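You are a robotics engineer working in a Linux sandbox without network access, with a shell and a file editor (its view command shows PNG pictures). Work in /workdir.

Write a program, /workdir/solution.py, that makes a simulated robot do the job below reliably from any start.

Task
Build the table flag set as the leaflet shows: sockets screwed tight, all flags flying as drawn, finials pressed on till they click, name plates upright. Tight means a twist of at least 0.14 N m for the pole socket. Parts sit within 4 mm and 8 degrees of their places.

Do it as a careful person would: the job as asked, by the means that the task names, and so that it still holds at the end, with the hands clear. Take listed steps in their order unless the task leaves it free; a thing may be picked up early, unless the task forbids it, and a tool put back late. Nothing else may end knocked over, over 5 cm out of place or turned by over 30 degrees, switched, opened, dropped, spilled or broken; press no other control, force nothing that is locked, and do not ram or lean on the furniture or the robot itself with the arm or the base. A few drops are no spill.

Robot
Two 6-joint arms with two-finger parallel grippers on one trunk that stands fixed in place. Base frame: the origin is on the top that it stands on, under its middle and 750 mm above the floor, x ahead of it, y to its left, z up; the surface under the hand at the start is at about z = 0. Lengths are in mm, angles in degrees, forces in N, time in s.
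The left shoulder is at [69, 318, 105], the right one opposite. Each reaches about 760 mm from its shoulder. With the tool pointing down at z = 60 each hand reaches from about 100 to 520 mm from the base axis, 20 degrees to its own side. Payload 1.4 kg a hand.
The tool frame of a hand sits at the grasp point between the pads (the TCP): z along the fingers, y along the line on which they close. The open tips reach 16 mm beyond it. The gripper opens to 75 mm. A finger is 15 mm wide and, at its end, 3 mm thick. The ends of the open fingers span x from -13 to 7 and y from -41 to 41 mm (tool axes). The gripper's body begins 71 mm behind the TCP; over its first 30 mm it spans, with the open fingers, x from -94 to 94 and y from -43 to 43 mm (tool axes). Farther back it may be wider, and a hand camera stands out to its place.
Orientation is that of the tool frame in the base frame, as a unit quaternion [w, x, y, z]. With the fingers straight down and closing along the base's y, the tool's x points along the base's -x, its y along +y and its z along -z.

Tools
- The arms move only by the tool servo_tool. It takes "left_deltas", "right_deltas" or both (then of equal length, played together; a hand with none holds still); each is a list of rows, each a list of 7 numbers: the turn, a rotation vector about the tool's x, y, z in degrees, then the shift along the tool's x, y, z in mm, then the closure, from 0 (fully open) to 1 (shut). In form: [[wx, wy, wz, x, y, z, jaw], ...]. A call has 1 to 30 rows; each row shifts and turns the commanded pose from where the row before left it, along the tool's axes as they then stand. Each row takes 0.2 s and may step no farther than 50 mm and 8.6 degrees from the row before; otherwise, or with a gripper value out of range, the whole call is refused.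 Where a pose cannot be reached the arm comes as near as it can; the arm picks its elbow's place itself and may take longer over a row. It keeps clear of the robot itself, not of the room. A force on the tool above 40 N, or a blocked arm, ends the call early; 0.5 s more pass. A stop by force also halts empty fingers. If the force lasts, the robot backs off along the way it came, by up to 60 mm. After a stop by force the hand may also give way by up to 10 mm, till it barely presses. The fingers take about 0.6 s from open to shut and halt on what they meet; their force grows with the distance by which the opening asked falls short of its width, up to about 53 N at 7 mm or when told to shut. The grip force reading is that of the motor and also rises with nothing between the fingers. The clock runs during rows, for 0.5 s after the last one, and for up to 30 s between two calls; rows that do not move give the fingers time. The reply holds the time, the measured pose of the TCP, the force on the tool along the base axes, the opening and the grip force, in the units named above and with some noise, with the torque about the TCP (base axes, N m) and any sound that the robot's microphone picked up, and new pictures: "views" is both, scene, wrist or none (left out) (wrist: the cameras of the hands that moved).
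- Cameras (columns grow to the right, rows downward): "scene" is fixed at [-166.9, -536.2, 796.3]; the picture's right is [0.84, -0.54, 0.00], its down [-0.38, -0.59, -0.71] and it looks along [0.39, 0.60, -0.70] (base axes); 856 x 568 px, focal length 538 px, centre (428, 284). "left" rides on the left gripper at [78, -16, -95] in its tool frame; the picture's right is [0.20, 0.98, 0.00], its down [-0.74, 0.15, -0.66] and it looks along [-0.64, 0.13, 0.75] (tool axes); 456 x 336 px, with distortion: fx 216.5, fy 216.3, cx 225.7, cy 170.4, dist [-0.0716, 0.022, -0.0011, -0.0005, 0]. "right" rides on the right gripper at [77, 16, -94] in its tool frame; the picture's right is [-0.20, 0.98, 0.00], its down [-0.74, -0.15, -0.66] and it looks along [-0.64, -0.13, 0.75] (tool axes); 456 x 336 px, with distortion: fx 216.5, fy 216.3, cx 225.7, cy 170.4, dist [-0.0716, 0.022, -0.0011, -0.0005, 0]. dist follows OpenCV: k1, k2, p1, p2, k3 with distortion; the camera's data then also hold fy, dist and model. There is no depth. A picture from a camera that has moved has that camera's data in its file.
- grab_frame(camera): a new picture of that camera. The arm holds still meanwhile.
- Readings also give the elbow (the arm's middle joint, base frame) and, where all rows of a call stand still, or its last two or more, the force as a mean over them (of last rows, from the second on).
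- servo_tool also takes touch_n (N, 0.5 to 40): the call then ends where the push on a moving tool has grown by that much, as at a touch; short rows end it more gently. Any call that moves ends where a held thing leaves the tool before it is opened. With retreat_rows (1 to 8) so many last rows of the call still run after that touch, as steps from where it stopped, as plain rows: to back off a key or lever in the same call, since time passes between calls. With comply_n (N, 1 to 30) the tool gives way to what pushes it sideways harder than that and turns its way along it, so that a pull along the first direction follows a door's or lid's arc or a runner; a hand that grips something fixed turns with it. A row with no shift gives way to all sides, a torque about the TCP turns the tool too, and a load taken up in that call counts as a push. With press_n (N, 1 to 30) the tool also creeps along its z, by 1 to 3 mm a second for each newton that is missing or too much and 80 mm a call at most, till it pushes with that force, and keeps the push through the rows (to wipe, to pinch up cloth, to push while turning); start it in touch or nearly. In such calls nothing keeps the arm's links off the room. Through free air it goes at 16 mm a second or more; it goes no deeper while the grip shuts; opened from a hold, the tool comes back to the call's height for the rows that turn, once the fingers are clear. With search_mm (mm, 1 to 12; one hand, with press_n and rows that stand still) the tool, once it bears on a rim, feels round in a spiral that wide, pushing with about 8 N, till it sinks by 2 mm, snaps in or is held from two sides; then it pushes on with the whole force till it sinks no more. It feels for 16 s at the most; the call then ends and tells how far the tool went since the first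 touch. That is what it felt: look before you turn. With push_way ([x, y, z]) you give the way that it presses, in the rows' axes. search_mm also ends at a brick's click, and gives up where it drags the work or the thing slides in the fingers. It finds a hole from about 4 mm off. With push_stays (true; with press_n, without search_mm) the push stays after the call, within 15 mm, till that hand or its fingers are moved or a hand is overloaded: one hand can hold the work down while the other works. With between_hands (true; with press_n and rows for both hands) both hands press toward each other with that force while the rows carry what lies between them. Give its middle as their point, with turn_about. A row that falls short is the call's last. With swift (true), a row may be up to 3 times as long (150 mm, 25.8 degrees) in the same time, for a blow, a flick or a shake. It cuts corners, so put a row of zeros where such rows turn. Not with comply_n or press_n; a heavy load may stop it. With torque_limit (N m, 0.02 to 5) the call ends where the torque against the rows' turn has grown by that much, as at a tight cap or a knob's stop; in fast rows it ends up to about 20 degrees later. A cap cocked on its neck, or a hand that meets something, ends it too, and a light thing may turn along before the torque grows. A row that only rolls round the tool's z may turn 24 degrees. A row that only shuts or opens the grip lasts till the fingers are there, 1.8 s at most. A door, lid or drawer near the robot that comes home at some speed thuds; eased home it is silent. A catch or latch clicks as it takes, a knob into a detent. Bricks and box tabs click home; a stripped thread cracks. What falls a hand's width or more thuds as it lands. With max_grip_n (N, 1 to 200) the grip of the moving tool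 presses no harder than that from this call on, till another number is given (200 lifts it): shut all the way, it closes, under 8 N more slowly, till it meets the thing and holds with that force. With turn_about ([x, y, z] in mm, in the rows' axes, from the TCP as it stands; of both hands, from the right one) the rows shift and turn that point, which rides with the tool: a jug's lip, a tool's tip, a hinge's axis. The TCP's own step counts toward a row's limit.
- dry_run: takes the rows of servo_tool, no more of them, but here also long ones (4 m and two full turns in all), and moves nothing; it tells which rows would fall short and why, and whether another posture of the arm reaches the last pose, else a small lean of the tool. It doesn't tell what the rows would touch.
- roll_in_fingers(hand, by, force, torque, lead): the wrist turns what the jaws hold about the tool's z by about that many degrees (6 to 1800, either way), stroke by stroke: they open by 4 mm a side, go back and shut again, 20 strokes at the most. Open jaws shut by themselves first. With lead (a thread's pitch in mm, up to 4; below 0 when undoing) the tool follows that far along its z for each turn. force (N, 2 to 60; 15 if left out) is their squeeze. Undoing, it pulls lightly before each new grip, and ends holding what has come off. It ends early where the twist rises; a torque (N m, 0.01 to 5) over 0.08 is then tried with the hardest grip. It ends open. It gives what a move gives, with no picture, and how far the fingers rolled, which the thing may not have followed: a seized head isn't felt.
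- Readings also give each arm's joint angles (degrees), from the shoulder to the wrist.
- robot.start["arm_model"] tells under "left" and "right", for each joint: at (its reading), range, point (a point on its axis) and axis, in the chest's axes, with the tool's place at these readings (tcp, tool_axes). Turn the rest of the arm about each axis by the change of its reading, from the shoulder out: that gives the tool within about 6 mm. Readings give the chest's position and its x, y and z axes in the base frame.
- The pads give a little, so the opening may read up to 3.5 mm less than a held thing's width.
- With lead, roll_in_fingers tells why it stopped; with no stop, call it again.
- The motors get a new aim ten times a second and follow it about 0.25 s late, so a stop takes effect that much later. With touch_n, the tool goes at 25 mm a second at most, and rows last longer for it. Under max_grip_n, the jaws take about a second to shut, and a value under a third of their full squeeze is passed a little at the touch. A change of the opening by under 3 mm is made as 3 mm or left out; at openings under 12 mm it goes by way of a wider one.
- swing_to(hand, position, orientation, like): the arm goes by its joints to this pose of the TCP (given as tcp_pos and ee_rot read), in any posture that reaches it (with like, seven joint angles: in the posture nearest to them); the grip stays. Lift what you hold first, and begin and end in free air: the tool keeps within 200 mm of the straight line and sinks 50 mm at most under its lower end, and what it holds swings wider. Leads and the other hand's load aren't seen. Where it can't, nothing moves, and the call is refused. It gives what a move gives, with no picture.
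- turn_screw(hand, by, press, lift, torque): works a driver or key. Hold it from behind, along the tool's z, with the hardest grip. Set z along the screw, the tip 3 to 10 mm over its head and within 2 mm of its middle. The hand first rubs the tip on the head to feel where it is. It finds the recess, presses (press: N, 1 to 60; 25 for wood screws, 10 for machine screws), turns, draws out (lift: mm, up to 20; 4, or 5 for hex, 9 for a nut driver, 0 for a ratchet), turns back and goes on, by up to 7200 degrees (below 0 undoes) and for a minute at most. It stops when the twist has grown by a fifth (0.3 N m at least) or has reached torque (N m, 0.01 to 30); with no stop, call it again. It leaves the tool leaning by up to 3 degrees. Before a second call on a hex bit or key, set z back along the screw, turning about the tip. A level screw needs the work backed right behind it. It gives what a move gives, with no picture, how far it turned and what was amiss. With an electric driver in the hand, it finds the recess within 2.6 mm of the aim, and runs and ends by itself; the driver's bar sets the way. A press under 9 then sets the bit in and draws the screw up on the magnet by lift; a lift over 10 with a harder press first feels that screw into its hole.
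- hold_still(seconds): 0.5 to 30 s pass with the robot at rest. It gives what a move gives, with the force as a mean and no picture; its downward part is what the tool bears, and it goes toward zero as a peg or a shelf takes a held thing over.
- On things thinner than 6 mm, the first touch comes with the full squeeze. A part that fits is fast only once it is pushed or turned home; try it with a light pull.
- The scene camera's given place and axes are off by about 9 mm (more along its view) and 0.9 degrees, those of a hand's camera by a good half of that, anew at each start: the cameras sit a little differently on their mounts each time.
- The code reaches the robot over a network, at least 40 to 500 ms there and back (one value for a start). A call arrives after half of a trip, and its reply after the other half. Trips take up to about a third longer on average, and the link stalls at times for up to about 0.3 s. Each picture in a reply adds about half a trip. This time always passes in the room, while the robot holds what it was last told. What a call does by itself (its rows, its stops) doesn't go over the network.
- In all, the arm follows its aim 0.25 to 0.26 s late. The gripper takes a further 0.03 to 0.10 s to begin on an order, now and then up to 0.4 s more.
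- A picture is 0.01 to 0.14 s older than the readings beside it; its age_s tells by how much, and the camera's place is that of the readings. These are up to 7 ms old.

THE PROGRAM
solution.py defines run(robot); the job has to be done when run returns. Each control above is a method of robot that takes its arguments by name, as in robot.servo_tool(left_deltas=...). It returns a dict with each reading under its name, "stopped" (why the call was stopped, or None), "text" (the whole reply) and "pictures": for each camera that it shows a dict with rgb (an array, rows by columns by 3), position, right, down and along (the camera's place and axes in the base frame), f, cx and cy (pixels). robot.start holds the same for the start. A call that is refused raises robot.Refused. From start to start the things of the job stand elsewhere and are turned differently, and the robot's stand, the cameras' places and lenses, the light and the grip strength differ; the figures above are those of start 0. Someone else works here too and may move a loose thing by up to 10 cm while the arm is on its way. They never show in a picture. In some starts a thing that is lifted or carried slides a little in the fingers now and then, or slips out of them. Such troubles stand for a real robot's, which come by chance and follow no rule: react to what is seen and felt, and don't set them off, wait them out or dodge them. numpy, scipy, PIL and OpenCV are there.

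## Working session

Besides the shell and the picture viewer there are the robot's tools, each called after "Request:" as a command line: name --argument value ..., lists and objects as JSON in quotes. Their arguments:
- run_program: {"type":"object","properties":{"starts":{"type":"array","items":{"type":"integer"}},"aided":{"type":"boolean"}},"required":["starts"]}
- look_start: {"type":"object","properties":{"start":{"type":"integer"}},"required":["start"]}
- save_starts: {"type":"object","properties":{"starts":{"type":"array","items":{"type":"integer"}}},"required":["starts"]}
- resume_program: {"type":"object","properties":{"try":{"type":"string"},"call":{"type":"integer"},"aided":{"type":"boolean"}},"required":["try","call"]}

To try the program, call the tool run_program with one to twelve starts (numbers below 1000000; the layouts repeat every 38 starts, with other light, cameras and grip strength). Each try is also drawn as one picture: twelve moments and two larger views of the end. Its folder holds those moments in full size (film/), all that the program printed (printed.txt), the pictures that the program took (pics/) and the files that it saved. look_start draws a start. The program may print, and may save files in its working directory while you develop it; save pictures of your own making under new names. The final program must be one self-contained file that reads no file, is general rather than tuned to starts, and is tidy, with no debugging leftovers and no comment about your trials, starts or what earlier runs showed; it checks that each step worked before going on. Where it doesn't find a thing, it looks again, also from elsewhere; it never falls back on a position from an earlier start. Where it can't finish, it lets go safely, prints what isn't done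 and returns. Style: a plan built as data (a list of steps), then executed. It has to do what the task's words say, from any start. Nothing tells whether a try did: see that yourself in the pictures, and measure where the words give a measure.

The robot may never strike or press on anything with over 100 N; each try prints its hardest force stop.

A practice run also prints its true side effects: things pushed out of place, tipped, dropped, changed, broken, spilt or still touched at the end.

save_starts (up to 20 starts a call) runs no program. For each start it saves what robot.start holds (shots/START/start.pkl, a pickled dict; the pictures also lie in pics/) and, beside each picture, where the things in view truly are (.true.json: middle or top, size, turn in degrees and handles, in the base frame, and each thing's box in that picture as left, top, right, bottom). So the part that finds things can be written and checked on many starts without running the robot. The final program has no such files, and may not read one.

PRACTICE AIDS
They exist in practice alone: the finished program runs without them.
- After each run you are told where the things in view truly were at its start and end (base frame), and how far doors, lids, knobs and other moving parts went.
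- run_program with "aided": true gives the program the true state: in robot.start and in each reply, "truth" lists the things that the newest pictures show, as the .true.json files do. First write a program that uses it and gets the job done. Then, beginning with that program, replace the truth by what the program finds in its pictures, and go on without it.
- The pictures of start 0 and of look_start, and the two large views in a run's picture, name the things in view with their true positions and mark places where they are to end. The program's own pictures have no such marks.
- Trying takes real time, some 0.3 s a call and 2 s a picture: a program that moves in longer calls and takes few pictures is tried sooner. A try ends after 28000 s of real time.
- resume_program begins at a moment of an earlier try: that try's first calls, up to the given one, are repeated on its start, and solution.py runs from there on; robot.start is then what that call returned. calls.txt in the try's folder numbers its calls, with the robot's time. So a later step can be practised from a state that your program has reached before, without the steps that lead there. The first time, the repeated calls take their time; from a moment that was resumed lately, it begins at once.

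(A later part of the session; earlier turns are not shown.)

```bash
cd /workdir; cat src/f_arm.py src/h_parts.py src/i_cell.py
```

```text
# ---------------------------------------------------------------- the arms

STIFFNESS = np.radians([80, 80, 80, 10, 10, 10])  # N m per degree
SHAKE = np.outer((1.5, -1.1, 0.7, -0.3, 0), (0.35, 0.65, -0.45, -0.5, -0.55, 0.45))
ROW_MM, ROW_DEGREES = 48.0, 8.3


def friction(q):
    """Degrees that each joint trails its aim."""
    return np.array([0.25, 0.27, 0.1, 0.48, 0.48, 0.43]) + (0, 0.09, 0.13, 0.02, 0.03, 0) * np.abs(weight_torques(q)) / STIFFNESS


def eased(count):
    """Shares of a way, from its first step to its end, that begin and end gently."""
    steps = np.minimum(1, np.minimum(np.arange(count) + 0.8, np.arange(count)[::-1] * 0.8 + 0.3) / 2.2)
    return np.cumsum(steps) / steps.sum()


class Arm:
    """One arm. It is told true poses; it turns them into what the motors must read, and leads their friction."""

    def __init__(self, robot, name):
        self.robot, self.name, self.side = robot, name, SIDES[name]
        self.stated_root = shift(60, 300 * self.side)
        self.build = Build(self.side, np.eye(4))
        self.gains = np.ones(3)
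        self.held, self.grips, self.grasp, self.taken = None, None, None, None
        self.opening = OPENING
        self.way, self.bias = np.zeros(6), np.zeros(6)
        self.aim_known, self.heard = False, ""
        self.take_readings(robot.start)
        self.aim = self.read

    def take_readings(self, reply):
        self.reply = reply
        angles, mirror = reply[f"{self.name}_joint angles"], -self.side
        read = np.array([mirror * angles[0], angles[1], angles[3], angles[4], mirror * (angles[5] - 90), mirror * angles[6]])
        frames = links(self.stated_root, read)
        rates = np.radians(1000 * np.array([joint_torques(frames, frames[6, :3, 3], way) for way in np.eye(3)]))
        miss = reply[f"{self.name}_tcp_pos"] - frames[6, :3, 3]
        self.read = read + rates.T @ np.linalg.solve(rates @ rates.T + 12 * np.eye(3), miss)
        self.heard += reply.get("heard") or ""
        if self.held is not None:
            self.held.pose = self.tool @ inverse(self.grasp)
        self.width, self.force = reply[f"{self.name}_gripper_width"], np.array(reply[f"{self.name}_wrist_force"])

    @property
    def joints(self):
        return self.build.true_joints(self.read, self.way)

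    @property
    def tool(self):
        return self.frames(self.joints)[6]

    def frames(self, q):
        return links(self.build.root, q, self.build.tool)

    def solve(self, tool):
        return solve_joints(self.build.root, tool, self.build.tool)

    def leeway(self, q):
        """Degrees left to the nearest joint limit; far below 0 where there is no posture."""
        read = q - self.build.zero
        return np.nan_to_num(np.minimum(read - JOINT_LOW, JOINT_HIGH - read).min(-1), nan=-99)

    def rows(self, aims):
        """Servo rows that take the commanded pose through these joint aims."""
        rows, jaw = [], float(np.clip(1 - self.opening / OPENING, 0, 1))
        for aim in np.clip(aims, JOINT_LOW + 0.3, JOINT_HIGH - 0.3):
            for count in itertools.count(1):
                tools = links(self.stated_root, np.linspace(self.aim, aim, count + 1))[:, 6]
                steps = untwist(inverse(tools[:-1]) @ tools[1:])
                if length(steps[:, :3]).max() < ROW_MM and length(steps[:, 3:]).max() < ROW_DEGREES:
                    break
            rows += [[*map(float, step[3:]), *map(float, step[:3]), jaw] for step in steps]
            self.aim = aim
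        return rows

    def drive(self, aims, **options):
        """Sends the joints through these aims, and tells why they were stopped, if they were."""
        rows = self.rows(aims)
        for first in range(0, len(rows), 30):
            self.take_readings(self.robot.servo_tool(**{f"{self.name}_deltas": rows[first:first + 30]}, **options))
            if self.reply["stopped"]:
                self.aim, self.aim_known = self.read, False
                return self.reply["stopped"]
        return None

    def servo(self, aims, **options):
        if self.drive(aims, **options):
            raise Trouble(f"the {self.name} arm was stopped: {self.reply['stopped']}")

    def renew_aim(self):
        """Sets the commanded pose afresh, so that it is known again. Only for use in free air."""
        aim = np.clip(self.read, JOINT_LOW + 1, JOINT_HIGH - 1)
        tool, mirror = links(self.stated_root, aim)[6], -self.side
        like = [mirror * aim[0], aim[1], 0, aim[2], aim[3], mirror * aim[4] + 90, mirror * aim[5]]
        reply = self.robot.swing_to(hand=self.name, position=tool[:3, 3].tolist(), like=[float(a) for a in like],
                                    orientation=np.roll(Rotation.from_matrix(tool[:3, :3]).as_quat(), 1).tolist())
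        self.aim, self.aim_known = aim, True
        self.take_readings(reply)

    def aims_for(self, path):
        """Aims that take the joints through true angles in spite of their friction, and the way that each then went last."""
        last, way, aims = self.joints, self.way, []
        lead = np.clip(self.aim - self.read, -friction(last) - 0.4, friction(last) + 0.4)
        for q, usual in zip(path, friction(path)):
            most = np.maximum(usual, np.abs(lead) - 0.03 * np.abs(q - last))
            lead = np.clip(lead + 2 * (q - last), np.where(lead < 0, -most, -usual), np.where(lead > 0, most, usual))
            way, last = np.clip(way + (q - last) / 0.15, -1, 1), q
            aims.append(self.build.read_joints(q, way) + lead)
        return np.array(aims), way

    def follow(self, path, **options):
        """Moves through true joint angles, a row for each."""
        aims, self.way = self.aims_for(np.array(path))
        self.servo(aims, **options)

    def travel(self, stops):
        """Moves in straight lines of the joints through the given postures."""
        path, last = [], self.joints
        for stop in stops:
            tools = self.frames(np.linspace(last, stop, 8))[:, 6]
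            steps = untwist(inverse(tools[:-1]) @ tools[1:])
            rows = max(7 * length(steps[:, :3]).max() / 44, 7 * length(steps[:, 3:]).max() / 7.6, np.abs(stop - last).max() / 7)
            path += list(last + (stop - last) * eased(int(rows) + 4)[:, None])
            last = stop
        self.follow(path)
        self.bias = np.zeros(6)
        if np.abs(self.aim - self.read).max() > 3:
            self.aim, self.aim_known = self.read, False

    def postures(self, tools):
        path = self.solve(tools)
        if self.leeway(path).min() < -1.5:
            raise Trouble(f"the {self.name} arm can't reach that far")
        return path

    def glide(self, goal, step=10.0, **options):
        """Moves the tool in a straight line, by at most step mm a row."""
        way = offset(goal, self.tool)
        count = int(max(length(way[:3]), 2.5 * length(way[3:])) / step + 2.5)
        self.follow(self.postures(nudge(self.tool, way * eased(count)[:, None])), **options)

    def settle(self, posture):
        """Shakes the joints loose from their friction round a posture."""
        self.servo(self.build.read_joints(posture, 0) + SHAKE)
        self.way = np.zeros(6)

    def line_up(self, goal, way, within, tries=3, point=(0, 0, 0)):
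        """Comes up to a pose along a way, after shaking the joints loose, till a point of the tool is near enough to its line."""
        path = self.postures(pose(position=np.outer(np.linspace(-9, 0, 5), way)) @ goal)
        going = np.clip((path[-1] - path[0]) / 0.7, -1, 1)
        wanted = self.build.read_joints(path, going)
        for gain in (0.7, 0.5, 0.4, 0.4)[:tries]:
            self.servo(np.concatenate([wanted[0] + SHAKE, wanted[1:] + friction(path[-1]) * going]) + self.bias)
            self.way, self.bias = going, np.clip(self.bias + gain * (wanted[-1] - self.read), -1.5, 1.5)
            miss = carry(self.tool, [point])[0] - carry(goal, [point])[0]
            print("      line up", miss, self.bias)
            if length(miss - 0.6 * (miss @ way) * way) < within:
                break

    def push_offset(self, q, force):
        """What to add to the joint aims for the fingertips to push straight down with a force."""
        frames = self.frames(q)
        return joint_torques(frames, carry(frames[..., 6, :, :], [(0, 0, 9)])[..., 0, :], -force * UP) / STIFFNESS

    def set_opening(self, opening, **options):
        self.opening = opening
        self.servo([self.aim] * 2, **options)

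    def look(self):
        """A new picture from this hand, at rest."""
        self.servo([self.aim], views="wrist")
        pictures = self.reply.get("pictures") or {}
        if self.name not in pictures:
            pictures = self.robot.grab_frame(camera=self.name)["pictures"]
        view = View(pictures[self.name])
        view.side, view.read, view.way, view.width = self.side, self.read, self.way, self.width
        return self.place_view(view)

    def place_view(self, view):
        tool = self.frames(self.build.true_joints(view.read, view.way))[6]
        view.place(tool, tool @ self.build.camera, self.gains)
        return view

    def body(self, q):
        """The balls of the arm's links, without the gripper."""
        frames = self.frames(q)
        return np.concatenate([moved_balls(frames[..., k, :, :], balls) for k, balls in enumerate(LINK_BALLS)], -2)

    def hand(self, width, load=True):
        """The balls of the gripper and of what it holds, in tool axes."""
        balls = gripper_balls(self.side, width)
        if load and self.held is not None:
            balls = np.concatenate([balls, moved_balls(inverse(self.grasp), self.held.kind.balls)])
        return balls


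# ---------------------------------------------------------------- the set's parts
# A part's frame sits at the middle of its foot, z up. The base's x runs to the right as the leaflet shows it.

BASE_TOP, STUD_TOP, SLOT_TOP, BOARD_TOP, HOLDER_TOP = 18.0, 31.0, 28.0, 8.0, 34.0
STUDS = ((-135, 18), (-30, 18), (75, 18))
SLOTS = ((-95, -30), (110, -30))
HOLDERS = ((-60, 70), (0, 70), (60, 70))
RACKS = ((0, -90), (0, -55))
BASE = Kind("base", [box((-164.4, 164.4), (-44.4, 44.4), (0.8, BASE_TOP), "mahogany")]
            + [lathe([(BASE_TOP, 2.7), (STUD_TOP, 2.7)], "steel", at) for at in STUDS]
            + [box((x - 48.4, x + 48.4), (y - 6.7, y + 6.7), (BASE_TOP, SLOT_TOP), "brass") for x, y in SLOTS], ("mahogany", "brass"))
SLAB = box((-99.4, 99.4), (-109.6, 109.6), (0, BOARD_TOP), "wood")
BOARD = Kind("board", [SLAB], ("wood",))
POLE_BOARD = Kind("pole board", [SLAB] + [lathe([(BOARD_TOP, 10), (HOLDER_TOP, 10)], None, at) for at in HOLDERS], ("wood",))
FLAG_BOARD = Kind("flag board", [SLAB] + [lathe([(BOARD_TOP, 4), (33, 4)], None, (x, 83)) for x in (-60, 0, 60)]
                  + [box((x - 50, x + 50), (y - 7, y + 7), (BOARD_TOP, 18)) for x, y in RACKS], ("wood",))
SOCKET = Kind("socket", [lathe([(0, 13.5), (14, 13.5)], "brass"), lathe([(14, 8.65), (38, 8.65)], "brass")],
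              ("brass",), ((0, 0), (0, 101), (0, 180)), [rim(38.05, 8.6), rim(38.15, 4.2), rim(-0.05, 13.4), rim(-0.15, 3), rim(14.05, 13.4)])
FINIAL = Kind("finial", [lathe([(0, 7.15), (9, 7.2), (12, 7.75), (15, 7.6), (18, 6.2), (27.5, 0.3)], "brass")],
              ("brass",), ((0, 0), (0, 86), (0, 106)), [rim(-0.05, 7.1), rim(-0.15, 4.3)])
POLE = Kind("pole", [lathe([(0, 3.85), (157, 3.85), (158, 3.1)], "steel"), lathe([(78.6, 6.4), (82.8, 6.4)], "steel")])
POLE_END = lathe([(-13, 3.85), (-1, 3.85), (0, 3.1)], "steel")
BARE_TOP = Kind("pole top", [POLE_END, lathe([(-50, 3.85), (-13, 3.85)], "steel"), lathe([(-158, 3.85), (-50, 3.85)])], rims=[rim(0.05, 3.2)])
CLAD_TOP = Kind("pole top", [POLE_END, lathe([(-38, 7.3), (-15, 7.3)], "sleeve"), lathe([(-75, 7.3), (-38, 7.3)])], rims=[rim(0.05, 3.2)])


def flag(name, bands, emblem=None):
    """A flag from its bands as (bottom, top, colour) and its emblem as (x, z, half width, half height, colour)."""
    solids = [lathe([(0, 7.3), (60, 7.3)], "pale")] + [box((7, 90.8), (-0.6, 0.6), band[:2], band[2]) for band in bands]
    if emblem:
        x, z, wide, high, colour = emblem
        solids.append(Solid([(x + wide * np.cos(a), y, z + high * np.sin(a)) for a in np.radians(range(0, 360, 30)) for y in (-0.7, 0.7)], colour))
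    return Kind(name, solids, tuple(dict.fromkeys(solid.colour for solid in solids[1:] + solids[:1])), ((0, 0), (90, 0), (-90, 0)), [rim(-0.05, 7.2)])


FLAGS = (flag("Chinese flag", [(2, 58, "red")], (21, 44.5, 5, 5, "brass")),
         flag("office flag", [(10.5, 58, "blue"), (6.5, 10.5, "brass"), (2, 6.5, "blue")], (48.5, 36, 17, 14, "pale")),
         flag("German flag", [(20.7, 39.3, "red"), (2, 20.7, "brass"), (39.3, 58, "black")]))
PLATES = (Kind("China plate", [box((-44.7, 44.7), (-1.9, 1.9), (0, 34.2), "brass")], ("brass",)),
          Kind("Germany plate", [box((-44.7, 44.7), (-1.9, 1.9), (0, 34.2), "steel")]))

HEAP = Solid([(15 + long * np.cos(a), wide * np.sin(a), z) for z, long, wide in ((45, 135, 100), (95, 120, 90), (150, 60, 50))
              for a in np.radians(range(0, 360, 30))])
TRAY = Kind("laundry tray", [box((-145.5, 145.5), (-109.5, 109.5), (0, 61), "grey"), HEAP])
LEAFLET = Kind("leaflet", [box((-230, 230), (0, 325), (-25, 3))])


# ---------------------------------------------------------------- the work cell

# Joint angles of the left arm; the right arm takes them mirrored.
PARKED = (30, -25, 85, 70, 0, 0)
SURVEY = ((42, -41, 109, 82, 9, 39), (63, -22, 107, 71, -5, 91), (2, -12, 104, 81, -37, 80), (-57, -21, 107, 74, -23, 103),
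          (-35, 22, 62, 62, 15, 35), (-35, -25, 105, 75, 0, -15), (-66, 34, 34, 76, -41, -102), (-50, 1, 121, -13, -29, -101),
          (-62, -3, 92, 60, -6, -100), (-56, -33, 105, 79, -2, -93), (0, -35, 105, 80, 0, 0), (5, 5, 80, 66, -8, -30),
          (9, -11, 102, 80, 34, -104), (70, -16, 111, 72, 46, -97))
MAST = obstacle("mast", [Solid([(x + dx, y, z) for x, z in ((0, 0), (0, 80), (-330, 620)) for dx in (-45, 45) for y in (-45, 45)])])
FEET = [obstacle("arm foot", [box((-40, 40), (-102, 102), (0, 20))], shift(60, 300 * side)) for side in SIDES.values()]
UNSEEN = obstacle("room not yet seen", [box((215, 600), (130, 900), (0, 185)), box((140, 600), (-900, 900), (0, 120)),
                                     Solid([(x, y, z) for y in (-500, 600) for x, z in ((455, 0), (540, 330), (800, 0), (800, 330))])])


def mirrored(posture, side):
    return np.array(posture, float) * (side, 1, 1, 1, side, side)


class Cell:
    """Both arms and what is known to stand around them."""

    def __init__(self, robot):
        self.robot = robot
        self.arms = [Arm(robot, name) for name in SIDES]
        self.things = [MAST, *FEET, UNSEEN]
        self.busy, self.views, self.bare = None, [], None
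        self.mounted = {}  # the parts that are on the base, by their kind and place
        self.rng = np.random.default_rng(1)

    def other(self, arm):
        return self.arms[1 - self.arms.index(arm)]

    def space(self, arm, hand=None, skip=()):
        """The arm's room once the other arm is parked, unless that one is busy where it is."""
        other = self.other(arm)
        things = [thing for thing in self.things if thing not in skip and thing is not arm.held and thing is not other.held]
        posture = other.joints if other is self.busy else mirrored(PARKED, other.side)
        return Space(arm, things, other, posture, arm.hand(max(arm.width, arm.opening)) if hand is None else hand)

    def holder(self, thing):
        return next((arm for arm in self.arms if arm.held is thing), None)

    def all(self, *kinds):
        return [thing for thing in self.things if thing.kind in kinds]

    @property
    def base(self):
        return self.all(BASE)[0]

    def loose(self, kind):
        """The parts of a kind that are not yet on the base, a held one first."""
        return sorted((thing for thing in self.all(kind) if thing not in self.mounted.values()), key=lambda thing: not self.holder(thing))

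    def others(self, *but):
        return [thing for thing in self.things if thing not in but and thing is not UNSEEN]

    def park(self, arm):
        posture = mirrored(PARKED, arm.side)
        if np.abs(arm.joints - posture).max() > 7:
            other, space = self.other(arm), self.space(arm)
            self.take_route(arm, Space(arm, space.things, other, other.joints, space.hand), posture)

    def go(self, arm, posture, opening=None):
        """Takes an arm to a posture through free air; the fingers go to the opening on the way."""
        if self.other(arm) is not self.busy:
            self.park(self.other(arm))
        space = self.space(arm, None if opening is None else arm.hand(max(opening, arm.width)))
        self.take_route(arm, space, posture, opening)

    def take_route(self, arm, space, posture, opening=None):
        stops = space.route(arm.joints, posture)
        if stops is None:
            raise Trouble(f"the {arm.name} arm finds no free way")
        if not arm.aim_known and space.clearance(arm.joints)[0] > 8:
            arm.renew_aim()
        arm.opening = arm.opening if opening is None else opening
        arm.travel(stops)
        if not arm.aim_known and space.clearance(arm.joints)[0] > 8:
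            arm.renew_aim()
            arm.travel([posture])

    def rise(self, arm):
        """Takes an arm straight up out of whatever stands round it, before anything has been seen."""
        start = arm.tool
        outward = np.cross(unit((start[:3, 3] - arm.build.root[:3, 3]) * (1, 1, 0)), UP)
        tools = np.array([nudge(start, np.r_[(z - start[2, 3]) * UP, outward * np.interp(z, (start[2, 3], 145, 250), (0, 3, 36))])
                          for z in np.linspace(start[2, 3], 250, 9)[1:]])
        path = arm.solve(tools)
        arm.opening = OPENING
        arm.follow(path[np.isfinite(path).all(1)])
        arm.renew_aim()

    def calibrate(self):
        """Looks round with both hands, finds how the arms truly stand, and gives the points of the room that were matched."""
        for arm in self.arms:
            self.rise(arm)
        views = []
        for arm in self.arms:
            own = []
            for posture in SURVEY:
                self.go(arm, mirrored(posture, arm.side))
                own.append(arm.look())
            arm.build = Build(arm.side, find_mount(arm.side, own))
            for view in own:
                arm.place_view(view)
            views += own
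        builds, points, miss = fit_builds([arm.build for arm in self.arms], views)
        print(f"arms calibrated on {len(points)} points, {miss:.2f} pixels off")
        for arm, build in zip(self.arms, builds):
            arm.build = build
            arm.gains = table_gains([arm.place_view(view) for view in views if view.side == arm.side])
        self.views = views
        self.change_frame(np.eye(4))
        return points

    def change_frame(self, change, things=()):
        for arm in self.arms:
            arm.build.root = change @ arm.build.root
            for view in self.views:
                if view.side == arm.side:
                    arm.place_view(view)
        for thing in things:
            thing.pose = change @ thing.pose

    def sight_lines(self, eyes, point, skip=()):
        """Which of the eyes have a free line of sight to the point."""
        free, pieces = np.ones(len(eyes), bool), [piece for thing in self.others(*skip) for piece in thing.pieces()]
        if self.busy:
            pieces += gripper_pieces(self.busy.tool, self.busy.width)
            balls = np.concatenate([self.busy.body(self.busy.joints), moved_balls(self.busy.tool, self.busy.hand(0, load=False)[2 * len(FINGER_BALLS):])])
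            for share in np.linspace(0.2, 1, 9):
                free &= (length((point + share * (eyes - point))[:, None] - balls[:, :3]) > balls[:, 3] + 12).all(1)
        for solid, T in pieces:
            start = carry(inverse(T), [point])[0]
            if solid.distance(start) > 1:
                free &= solid.entry(start, carry(inverse(T), eyes) - start) > 1
        return free

    def look_at(self, point, distance, arms=None, skip=(), apart_from=(), square_to=None, elevation=55):
        """A picture of a point from about that distance, from another side than some views, or square to one."""
        choices = []
        for arm in arms or [a for a in self.arms if a is not self.busy]:
            count = 1500
            swing = np.degrees(np.arctan2(*(point - arm.build.root[:3, 3])[1::-1]))
            pitch, tip, roll, out, across, farther = self.rng.uniform((75, -65, -110, -75, -25, 0.85), (205, 65, 110, -35, 25, 1.5), (count, 6)).T
            tools = turn(Z, swing) @ turn(Y, pitch) @ turn(X, tip) @ turn(Z, roll)
            eye = arm.build.camera[:3, 3]
            ways = unit(np.column_stack([out, across * 0.6, np.full(count, 45.0)]) + (45, 0, 0) - eye)
            rays = np.einsum("nij,nj->ni", tools[:, :3, :3], ways)
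            eyes = point - rays * distance * farther[:, None]
            tools[:, :3, 3] = eyes - tools[:, :3, :3] @ eye
            postures = arm.solve(tools)
            costs = (np.abs(postures - arm.joints).max(1) / 60 + 3 * np.abs(farther - 1)
                     + np.abs(np.degrees(np.arcsin(-rays[:, 2])) - elevation) / 25)
            for view in apart_from:
                costs += 4 * ramp(rays @ unit(point - view.camera[:3, 3]), 0.6, 1)
            if square_to is not None:
                costs += 6 * (rays @ unit(point - square_to.camera[:3, 3])) ** 2
            good = np.flatnonzero((arm.leeway(postures) > 3) & self.sight_lines(eyes, point, skip))
            good = good[np.argsort(costs[good])][:250]
            if len(good):
                good = good[self.space(arm, None if arm.held else arm.hand(OPENING)).clearance(postures[good]) > TRAVEL_MARGIN]
            choices += [(costs[k], arm, postures[k]) for k in good[:2]]
        for _, arm, posture in sorted(choices, key=lambda choice: choice[0]):
            try:
                self.go(arm, posture, None if arm.held else OPENING)
                return arm.look()
            except Trouble as trouble:
                print(trouble)
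        raise Trouble("no camera gets to see the place")


def table_gains(views):
    """The factors that make the table top neutral grey in one camera's pictures."""
    spots = np.column_stack(grid(np.arange(110, 450, 12), np.arange(-600, 600, 12), [0]))
    colours = np.concatenate([sample(view.rgb, pixels[None])[0] for view in views
                              for pixels in [to_pixels(carry(inverse(view.camera), spots))]]).astype(float)
    colours = colours[(colours.min(1) > 70) & (colours[:, 2] > 0.78 * colours[:, 0])]
    return 150 / np.median(colours, 0)
```

```bash
cd /workdir; grep -n "== ck" runs/031_start1/printed.txt; grep -n -A45 "stand_plate" runs/031_start1/printed.txt | head -90; cat dev.py x2.py vv.py vside.py
```

```text
21:== ck 670 clock 1804 cpu 2 next 19 press_finial
23:## stand_plate [0]
24-    China plate scores 0.69 0.78 (known 0.69 0.78), 2.5 mm from where it was, lean 2
25-    move: right cost 3.3 grasp at [-3.66  0.   32.48] tilt 10 goal [183.21  -3.43  22.13] lean 8
26-    confirmed 0.48 0.86 [ 0.04  0.1   0.12  0.36  0.15 -0.03]
27-      line up [-2.74 -0.18 -1.19] [ 0.09  0.13 -0.37  0.02 -0.07 -0.01]
28-      line up [-0.33 -0.79  1.06] [ 0.19  0.15 -0.26 -0.12 -0.04 -0.01]
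29-    pick miss [-0.37  0.19 -1.24  0.09  0.22 -0.06]
30-    in hand: width 3.4 support 0.92 n 33 [ 1.14 -0.19  0.36 -1.32 -2.61  0.13] [0.45 0.26 0.91 0.29 0.9  0.32]
31-    move: right cost 5.3 grasp at [-5.47  0.05 29.33] tilt 7 goal [183.3   -2.97  22.2 ] lean 11
32-    in hand: width 3.4 support 0.93 n 34 [-0.58  0.28 -0.31  1.03  1.05  0.13] [0.43 0.25 0.93 0.28 0.95 0.32]
33-    base seen 0.52 0.89 [ 2.52  0.88 -1.05] [0.4  0.12 0.19]
34-      line up [-1.07 -1.23 -2.03] [ 0.04 -0.19 -0.09 -0.09  0.15 -0.04]
35-    in hand: width 3.4 support 0.91 n 34 [ 0.17 -0.09  0.49  0.8   1.64 -0.07] [0.43 0.26 0.92 0.29 0.87 0.32]
36-    side view 0.74 n 128 [-0.34  3.76 -0.3 ] way [0.06 0.95 0.3 ]
37-no camera gets to see the place
38-    in hand: width 3.4 support 0.78 n 86 [-0.5  -0.02  0.87  0.07 -1.86 -0.05] [0.23 0.2  0.37 0.26 0.27 0.3 ]
39-    base seen 0.42 0.62 [-0.33 -0.66  0.46] [-0.14 -0.31 -0.48]
40-      line up [-0.54 -1.38  1.49] [ 0.08  0.11 -0.15 -0.3   0.17 -0.03]
41-      line up [ 1.01  0.13 -0.56] [ 0.1   0.11 -0.23 -0.14  0.08 -0.07]
42-      line up [-0.41  0.06 -0.47] [ 0.03  0.08 -0.22 -0.15  0.01 -0.1 ]
43-      line up [-1.04 -0.03 -1.17] [-0.05  0.05 -0.28 -0.1  -0.01 -0.13]
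44-    peck [0. 0.] above [-1.02 -0.24  1.84] reached [-1.75  0.7  -2.13] [-1.39  0.7  -2.13] [1.9 1.2 8.6]
45-      line up [-0.56 -0.38  0.12] [-0.13  0.18 -0.4  -0.1  -0.09 -0.31]
46-      line up [0.18 1.59 1.66] [-0.14  0.13 -0.16 -0.23 -0.03 -0.44]
47-      line up [-0.52 -0.01 -1.64] [-0.23  0.09 -0.26 -0.1  -0.12 -0.43]
48-      line up [-1.44  0.38  0.24] [-0.33  0.13 -0.27 -0.1  -0.11 -0.41]
49-    peck [0.5  0.25] above [-0.99  0.33  3.24] reached [-0.13  0.44 -2.2 ] [-0.22  0.47 -2.26] [-1.1 -1.8  5.5]
50-      line up [ 0.14 -0.19 -0.8 ] [-0.24  0.16 -0.46  0.1  -0.01 -0.4 ]
51-    in hand: width 3.4 support 0.82 n 33 [ 0.46 -0.11  0.52  0.97 -1.6   0.1 ] [0.47 0.26 0.93 0.31 1.01 0.38]
52-    side view 0.75 n 122 [ 0.63  0.11 -1.88] way [0.09 0.99 0.04]
53-    in hand: width 3.4 support 0.75 n 75 [-0.23 -0.01  0.57  0.03 -1.05 -0.05] [0.26 0.2  0.37 0.27 0.33 0.33]
54-    base seen 0.51 0.77 [-0.29  0.34  0.03] [-0.09  0.15  0.28]
55-      line up [0.18 0.05 0.15] [-0.39  0.3  -0.57  0.23 -0.3  -0.52]
56-    peck [0. 0.] above [0.17 0.08 3.15] reached [-0.81  0.57 -1.61] [ 0.14  0.43 -1.59] [-0.4 -0.7  8.3]
57-      line up [-0.52 -0.78  2.9 ] [-0.32  0.23  0.03 -0.62 -0.17 -0.41]
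58-      line up [ 1.21  0.93 -2.45] [-0.22  0.18 -0.24 -0.09 -0.07 -0.23]
59-      line up [-0.67  0.63 -0.44] [-0.29  0.27 -0.4   0.1  -0.08 -0.36]
60-      line up [-1.09  1.01 -1.07] [-0.39  0.28 -0.52  0.29 -0.09 -0.42]
61-    peck [ 0. -1.] above [-1.27 -0.22  1.93] reached [-0.7   0.26 -1.51] [-1.24  0.66 -1.53] [0.5 2.3 7.9]
62-      line up [-0.17  0.61 -0.08] [-0.46  0.24 -0.49  0.33 -0.11 -0.47]
63-      line up [-0.34 -0.94  2.4 ] [-0.46  0.22 -0.15 -0.19 -0.14 -0.46]
64-      line up [-0.27 -0.94  0.88] [-0.44  0.22 -0.05 -0.4  -0.14 -0.5 ]
65-      line up [-0.5   0.95 -2.39] [-0.52  0.21 -0.27 -0.06 -0.16 -0.53]
66-    peck [ 0.25 -1.  ] above [-0.43 -0.16  0.61] reached [-0.63  0.49 -1.79] [-0.61  0.51 -1.85] [1.6 1.7 8.6]
67-      line up [ 0.23 -0.32  0.4 ] [-0.52  0.31 -0.3  -0.08 -0.24 -0.65]
68-    in hand: width 3.4 support 0.71 n 33 [-0.16 -0.   -0.04  0.2  -0.95 -0.27] [0.53 0.26 0.96 0.32 1.31 0.45]
# development helpers, appended to the program in practice runs only
import pickle,time,sys,os,glob,json,io,traceback
np.set_printoptions(precision=2,suppress=True,linewidth=170)
class Logged:
    def __init__(s,robot): s.r=robot; s.start=robot.start; s.Refused=robot.Refused; s.log=[]; s.n=0; s.last=robot.start; s.truth=robot.start.get('truth')
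    def __getattr__(s,name):
        if name.startswith('__'): raise AttributeError(name)
        def f(**k):
            r=getattr(s.r,name)(**k)
            if name!='dry_run': s.n+=1; s.last=r
            if r.get('truth'): s.truth=r['truth']
            s.log.append((name,k,{a:b for a,b in r.items() if a!='pictures'})); return r
        return f
_look=Arm.look
def _logged_look(self):
    v=_look(self); v.call=self.robot.n; v.clock=self.reply['clock']; save_view(v,self); return v
Arm.look=_logged_look
def save_view(v,arm):
    d={k:getattr(v,k) for k in ('side','read','way','width','camera','tool','gains','call','clock')}; d['png']=cv2.imencode('.png',v.rgb)[1]
    d['things']=[(t.kind.name,t.pose.copy(),t is arm.held) for t in CELL[0].things[3:]] if CELL else []; d['truth']=arm.robot.truth
    os.makedirs('views',exist_ok=True); pickle.dump(d,open(f'views/{v.call:04d}.pkl','wb'))
CELL=[]
def _named():
    out={}
    for k,v in globals().items():
        if isinstance(v,type) and v.__module__==Arm.__module__ or isinstance(v,(Kind,Thing,Grips)): out[k]=v
        elif isinstance(v,(tuple,list)) and v and isinstance(v[0],(Kind,Thing,Grips)): out.update({f'{k}{i}':x for i,x in enumerate(v)})
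    return out
def checkpoint(cell,index,label,state=None):
    ids={id(v):k for k,v in _named().items()}; ids[id(cell.robot)]='robot'
    class P(pickle.Pickler):
        def persistent_id(s,o): return ids.get(id(o))
    r=cell.robot.last
    for a in cell.arms: a.reply={k:v for k,v in a.reply.items() if k!='pictures'}
    with open(f'ck_{cell.robot.n:04d}.pkl','wb') as f:
        pickle.dump((r['clock'],list(r['left_joint angles'])+list(r['right_joint angles']),cell.robot.n,index,label),f); P(f).dump((cell,state))
    print(f'== ck {cell.robot.n} clock {r["clock"]:.0f} cpu {time.process_time():.0f} next {index} {label}')
def restore(robot):
    r=robot.start; me=np.array(list(r['left_joint angles'])+list(r['right_joint angles'])); best=None
    for fn in sorted(glob.glob('/workdir/runs/*/ck_*.pkl')):
        try: c,q,n,i,l=pickle.load(open(fn,'rb'))
        except Exception: continue
        d=abs(c-r['clock'])*.2+np.abs(me-q).max()
        if best is None or d<=best[0]: best=(d,fn)
    named=_named(); named['robot']=robot
    class U(pickle.Unpickler):
        def persistent_load(s,k): return named[k]
    with open(best[1],'rb') as f:
        c,q,n,i,l=pickle.load(f); cell,state=U(f).load()
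    robot.n=n; print('resumed',best,i,l)
    for a in cell.arms: a.take_readings(r)
    cell.busy=None
    for t in cell.things: t.pose=twist(untwist(t.pose))
    return cell,i,state
def begin(robot):
    robot=Logged(robot)
    cell,i,state=restore(robot) if robot.start['clock']>5 else (Cell(robot),0,None)
    CELL.append(cell); return cell,i,state
def finish(cell):
    pickle.dump(dict(calls=cell.robot.log),open('log.pkl','wb')); print('end clock',cell.robot.last['clock'],'cpu',round(time.process_time()),'calls',cell.robot.n)
def truths(cell,*names):
    T=cell.robot.truth or []
    if not isinstance(T,list): T=sum([v if isinstance(v,list) else v['things'] for v in T.values()],[])
    out=[]
    for t in T:
        if any(n in t['name'] for n in names) and 'yaw' in t:
            s=(t['name'],t['centre'],t['yaw'],t['tilt'])
            if s not in out: out.append(s)
    return out
def state_line(arm,tag=''):
    r=arm.reply; n=arm.name
    print(tag,'part',arm.held.pose[:3,3] if arm.held else arm.tool[:3,3],'lag',arm.aim-arm.read,'F',r[n+'_wrist_force'],'T',r[n+'_wrist_torque'],'w',arm.width,[l for l in r['text'].split('\n') if not l.startswith(('left','right','chest','clock'))])
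def raw(arm,rows,**k):
    jaw=float(np.clip(1-arm.opening/OPENING,0,1))
    arm.take_readings(arm.robot.servo_tool(**{arm.name+'_deltas':[[*map(float,r),jaw] for r in rows]},**k))
def read_way(arm,way):
    """true direction -> direction in the rows' axes"""
    t=links(arm.stated_root,arm.build.read_joints(arm.solve(np.array([arm.tool,nudge(arm.tool,np.r_[way*2,0,0,0])])),0))[:,6]
    return unit((inverse(t[0])@t[1])[:3,3])
STEPS=[(take_stock,)]+[(f,k) for k in range(3) for f in (place_socket,screw_socket)]+[(place_pole,k) for k in range(3)]+[(hang_flag,2),(hang_flag,1),(fly_flag,2),(fly_flag,1),(hang_flag,0),(fly_flag,0),(lambda c:0,),(press_finial,1),(press_finial,2),(stand_plate,0),(stand_plate,1)]
def run(robot):
    Arm.heard=''
    cell,i,state=begin(robot)
    try:
        for i in range(i,len(STEPS)):
            f,*a=STEPS[i]; print('##',f.__name__,a)
            for n in range(2):
                try: f(cell,*a); break
                except Trouble as t: print('TROUBLE',t)
            else: break
            checkpoint(cell,i+1,f.__name__)
            print(truths(cell,'finial','plate','base'))
    except Exception: traceback.print_exc(file=sys.stdout)
    finish(cell)
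# vv.py run kind half cols [calls...] : crops round the held thing (or the one of that kind nearest the picture's middle), with the believed outline
import sys,glob
from lg import *
from mont import mont
KINDS={k.name:k for k in [BASE,POLE_BOARD,FLAG_BOARD,SOCKET,FINIAL,POLE,TRAY,LEAFLET,*FLAGS,*PLATES]}
def vload(run,call):
    d=pickle.load(open(f'/workdir/runs/{run}/views/{call:04d}.pkl','rb')); v=unpack(d); v.things=[Thing(KINDS[n],p) for n,p,h in d['things']]; v.held=next((t for t,x in zip(v.things,d['things']) if x[2]),None); return v
def calls(run): return sorted(int(f[-8:-4]) for f in glob.glob(f'/workdir/runs/{run}/views/*.pkl'))
def shot(v,p,half,n=250,things=(),label=''):
    l=carry(inverse(v.camera),[p])[0]; c=to_pixels(l); h=half*FOCAL/max(l[2],60); s=n/(2*h); M=np.array([[-s,0,(c[0]+h)*s],[0,-s,(c[1]+h)*s]])
    im=cv2.warpAffine(np.clip(v.rgb*v.gains*1.15,0,255).astype(np.uint8)[...,::-1],M,(n,n),flags=cv2.INTER_CUBIC)
    for t in things:
        for u in trace(t.kind.solids,t.pose,v,()).pixels@M[:,:2].T+M[:,2]: cv2.circle(im,(int(u[0]*8),int(u[1]*8)),5,(0,255,0),-1,cv2.LINE_AA,3)
    cv2.putText(im,label,(3,12),0,.45,(255,255,0),1); return im
if __name__=='__main__':
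    run,kind,half,cols=sys.argv[1],sys.argv[2],float(sys.argv[3]),int(sys.argv[4]); cs=[int(c) for c in sys.argv[5:]] or calls(run); ims=[]
    if len(cs)==2 and cs[1]<0: cs=[c for c in calls(run) if cs[0]<=c<=-cs[1]]
    for c in cs:
        v=vload(run,c); ts=[t for t in v.things if kind in t.kind.name]
        t=v.held if v.held in ts else min(ts,key=lambda t:length(v.pixels([t.middle()])[0]-CENTRE)+length(t.middle()-v.camera[:3,3]))
        ims.append(shot(v,t.middle(),half,1000//cols,[t],f'{c}{"H" if t is v.held else ""}'))
    cv2.imwrite('/workdir/v/a.png',mont(ims,cols))
from vv import *
import sys
run,kind,half,lo,hi=sys.argv[1],KINDS[sys.argv[2]],float(sys.argv[3]),int(sys.argv[4]),int(sys.argv[5]); ims=[]
for c in calls(run):
    if not lo<=c<=hi: continue
    v=vload(run,c); f=max([t for t in v.things if t.kind is kind],key=lambda t:t.pose[2,3])
    pole=min([t for t in v.things if t.kind is POLE],key=lambda t:length(t.at(0,0,158)-f.middle()))
    ims.append(shot(v,f.pose[:3,3],half,330,[f,pole],f'{c}'))
cv2.imwrite('v/a.png',mont(ims[:6],3))
```

```bash
cd /workdir; cat > vp.py <<'EOF'
from vv import *
import sys
run,name,half,lo,hi=sys.argv[1],sys.argv[2],float(sys.argv[3]),int(sys.argv[4]),int(sys.argv[5]); ims=[]
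draw=len(sys.argv)<7
for c in calls(run):
    if not lo<=c<=hi: continue
    v=vload(run,c); f=[t for t in v.things if t.kind is KINDS[name]][0]; b=[t for t in v.things if t.kind is BASE][0]
    ims.append(shot(v,f.pose[:3,3],half,500,[f,b] if draw else [],f'{c}'))
cv2.imwrite('v/a.png',mont(ims[:6],3))
EOF
python -c "
from vv import *
print(calls('031_start1'))"; grep -i "plate\|base" runs/031_start1/*.txt | grep -v printed | head -10; ls runs/031_start1
```

```text
[638, 642, 646, 653, 656, 658, 660, 673, 675, 677, 684, 686, 688, 690, 707, 709, 730, 732, 763, 765]
calls.txt
ck_0670.pkl
film
film.png
log.pkl
pics
printed.txt
solution.py
views
```

```bash
cd /workdir; python vp.py 031_start1 "China plate" 70 688 732
```

```text
(no output)
```

View /workdir/v/a.png

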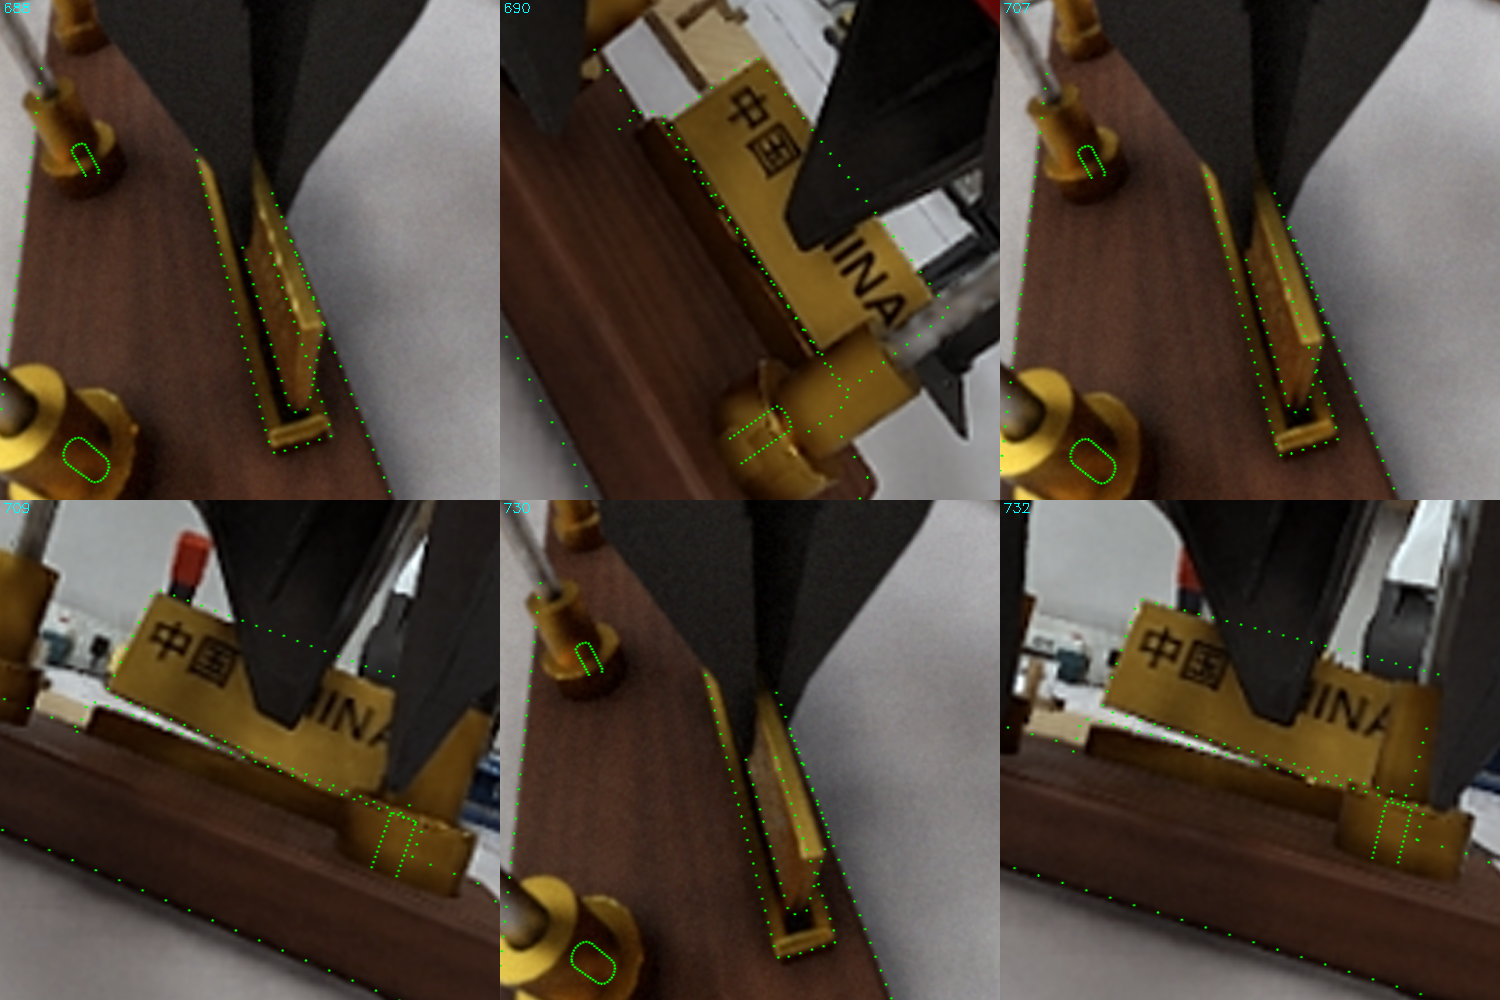

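```bash
cd /workdir; python - <<'EOF'
from truth import *
for t in things(1):
    if 'plate' in t['name'] or 'base' in t['name']: print(t)
EOF
python - <<'EOF'
from vv import *
ims=[]
for c in (686,688,707):
    v=vload('031_start1',c); b=[t for t in v.things if t.kind is BASE][0]
    ims.append(shot(v,b.at(-65,-30,28),32,500,[],f'{c}'))
for c in (690,709,765):
    v=vload('031_start1',c); b=[t for t in v.things if t.kind is BASE][0]
    ims.append(shot(v,b.at(-95,-30,28),60,500,[],f'{c}'))
cv2.imwrite('v/a.png',mont(ims,3))
EOF
```

```text
{'name': 'flag set base', 'centre': [275.0, 12.0, 17.0], 'size': [330.0, 90.0, 33.0], 'yaw': -11.0, 'tilt': 0, 'foot_top_z': [0.0, 33.0], 'box': [315, 268, 457, 349]}
{'name': 'china name plate', 'centre': [348.0, -385.0, 25.0], 'size': [90.0, 4.0, 34.0], 'yaw': 0.0, 'tilt': 0, 'foot_top_z': [8.0, 42.0], 'box': [585, 413, 636, 454]}
{'name': 'germany name plate', 'centre': [348.0, -350.0, 25.0], 'size': [90.0, 4.0, 34.0], 'yaw': 0.0, 'tilt': 0, 'foot_top_z': [8.0, 42.0], 'box': [568, 397, 619, 437]}
```

View /workdir/v/a.png

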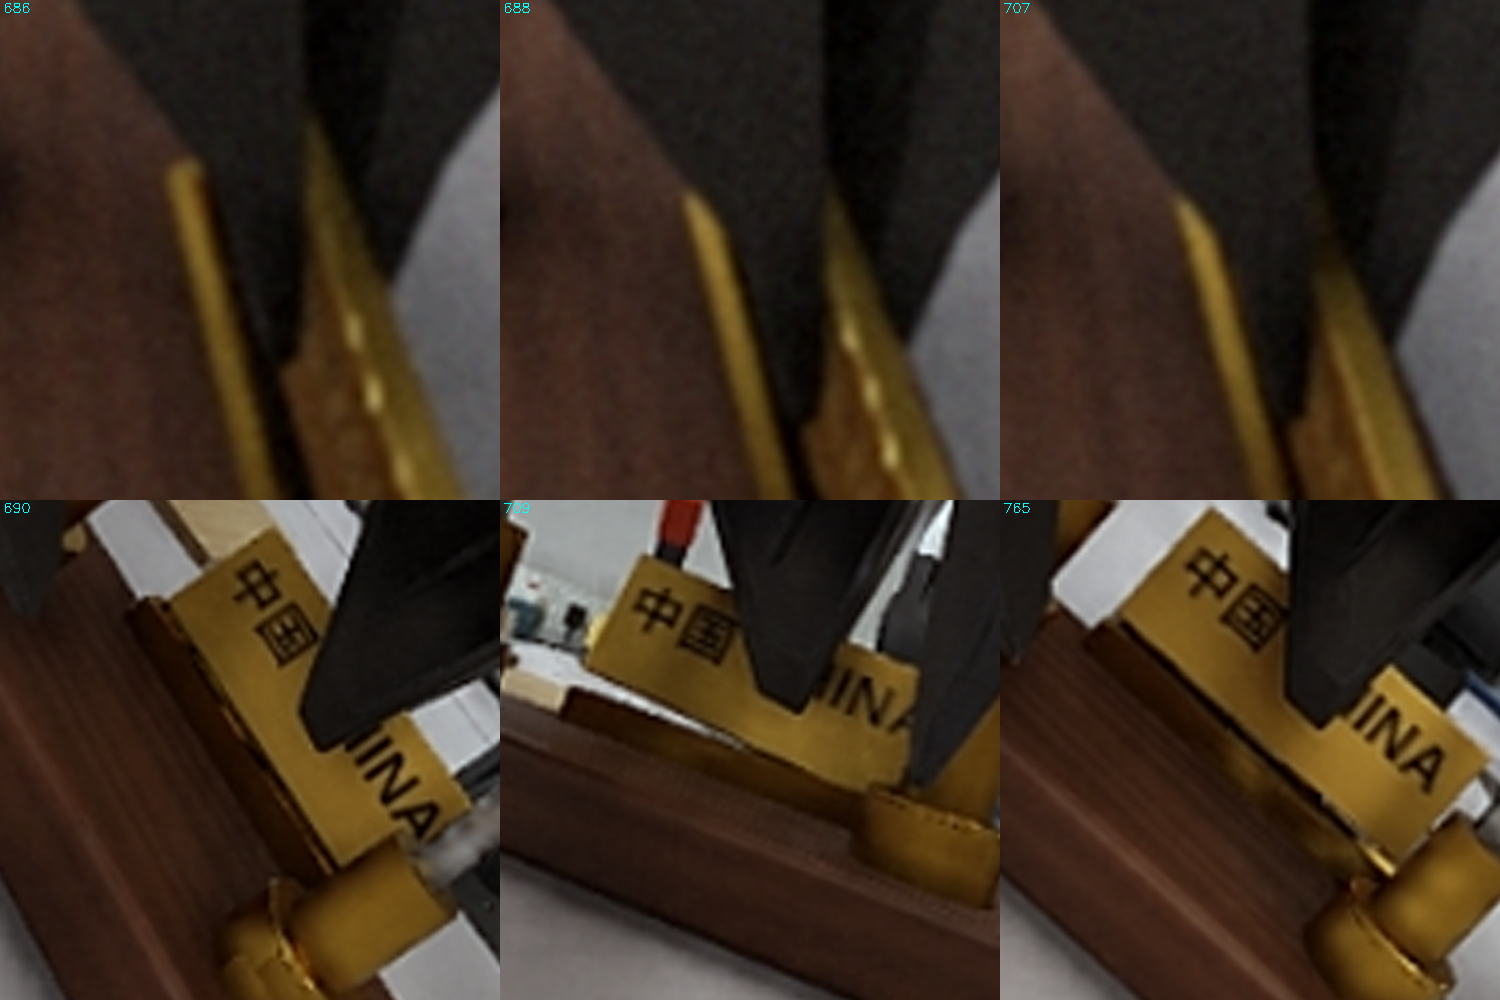

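```bash
cd /workdir; cat > t29.py <<'EOF'
from vv import *
import glob
# best views of an empty slot
c=[]
for run in sorted(os.listdir('runs'))[-14:]:
    if not os.path.isdir(f'runs/{run}/views'): continue
    for n in calls(run):
        if run=='031_start1' and n>680: continue
        try: v=vload(run,n)
        except Exception as e: continue
        b=[t for t in v.things if t.kind is BASE]
        if not b: continue
        b=b[0]
        for k,s in enumerate(SLOTS):
            p=b.at(*s,28); d=v.camera[:3,3]-p
            px=v.pixels([b.at(s[0]-50,s[1],28),b.at(s[0]+50,s[1],28)])
            if (px>10).all() and (px<(446,326)).all() and carry(inverse(v.camera),[p])[0][2]>50 and v.shows([b.at(s[0]+x,s[1],29) for x in (-45,-20,0,20,45)])>0.9:
                c.append((length(d)/unit(d)[2],run,n,k))
c.sort(); print(c[:12]); ims=[]
for _,run,n,k in c[:8]:
    v=vload(run,n); b=[t for t in v.things if t.kind is BASE][0]
    b.pose=fit_thing(BASE,b.pose,[v],[t for t in v.things if t is not b],(3,3,.8,.15,.15,.6),(6,4,3,2),np.array([*SLOTS[k],28.])).pose
    xs,ys=np.meshgrid(np.arange(-55,55,.1),np.arange(9,-9,-.1))
    P=carry(b.pose,np.column_stack([xs.ravel()+SLOTS[k][0],ys.ravel()+SLOTS[k][1],np.full(xs.size,28)]))
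    px=v.pixels(P).reshape(*xs.shape,2).astype(np.float32)
    im=cv2.remap(np.clip(v.rgb*v.gains*1.4,0,255).astype(np.uint8)[...,::-1].copy(),px[...,0],px[...,1],cv2.INTER_CUBIC)
    for x in (-49,-46,-45,45,46,49): cv2.line(im,(int(550+10*x),0),(int(550+10*x),14),(0,255,0),1)
    for y in (-7,-3,-2,2,3,7): cv2.line(im,(0,int(90-10*y)),(30,int(90-10*y)),(0,255,0),1); cv2.line(im,(540,int(90-10*y)),(560,int(90-10*y)),(0,255,0),1)
    ims.append(im); print(run,n,k,carry(inverse(b.pose),[v.camera[:3,3]])[0]-(*SLOTS[k],28))
cv2.imwrite('v/a.png',np.vstack(ims[:6]))
EOF
sed -i '1a import os' t29.py; python t29.py
```

```text
[(192.72392940551174, '021_start1', 119, 0), (193.60423410819362, '021_start1', 129, 0), (194.08410260784154, '021_start1', 149, 0), (194.31024532215136, '021_start1', 124, 0), (194.5534299208305, '021_start1', 139, 0), (194.6058146613868, '021_start1', 134, 0), (194.75844221976183, '021_start1', 144, 0), (196.0204897112677, '021_start1', 261, 1), (204.89651212430644, '021_start1', 259, 1), (216.88302202129725, '021_start1', 113, 0), (219.56977242621437, '022_start1', 350, 0), (221.84434554797198, '021_start1', 102, 0)]
021_start1 119 0 [-85.79 -24.87 132.34]
021_start1 129 0 [-84.29 -26.51 134.19]
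021_start1 149 0 [-85.44 -27.   132.38]
021_start1 124 0 [-87.08 -26.2  132.89]
021_start1 139 0 [-86.58 -25.48 132.22]
021_start1 134 0 [-86.61 -26.82 133.27]
021_start1 144 0 [-85.95 -26.42 133.42]
021_start1 261 1 [-18.7   60.69 172.21]
```

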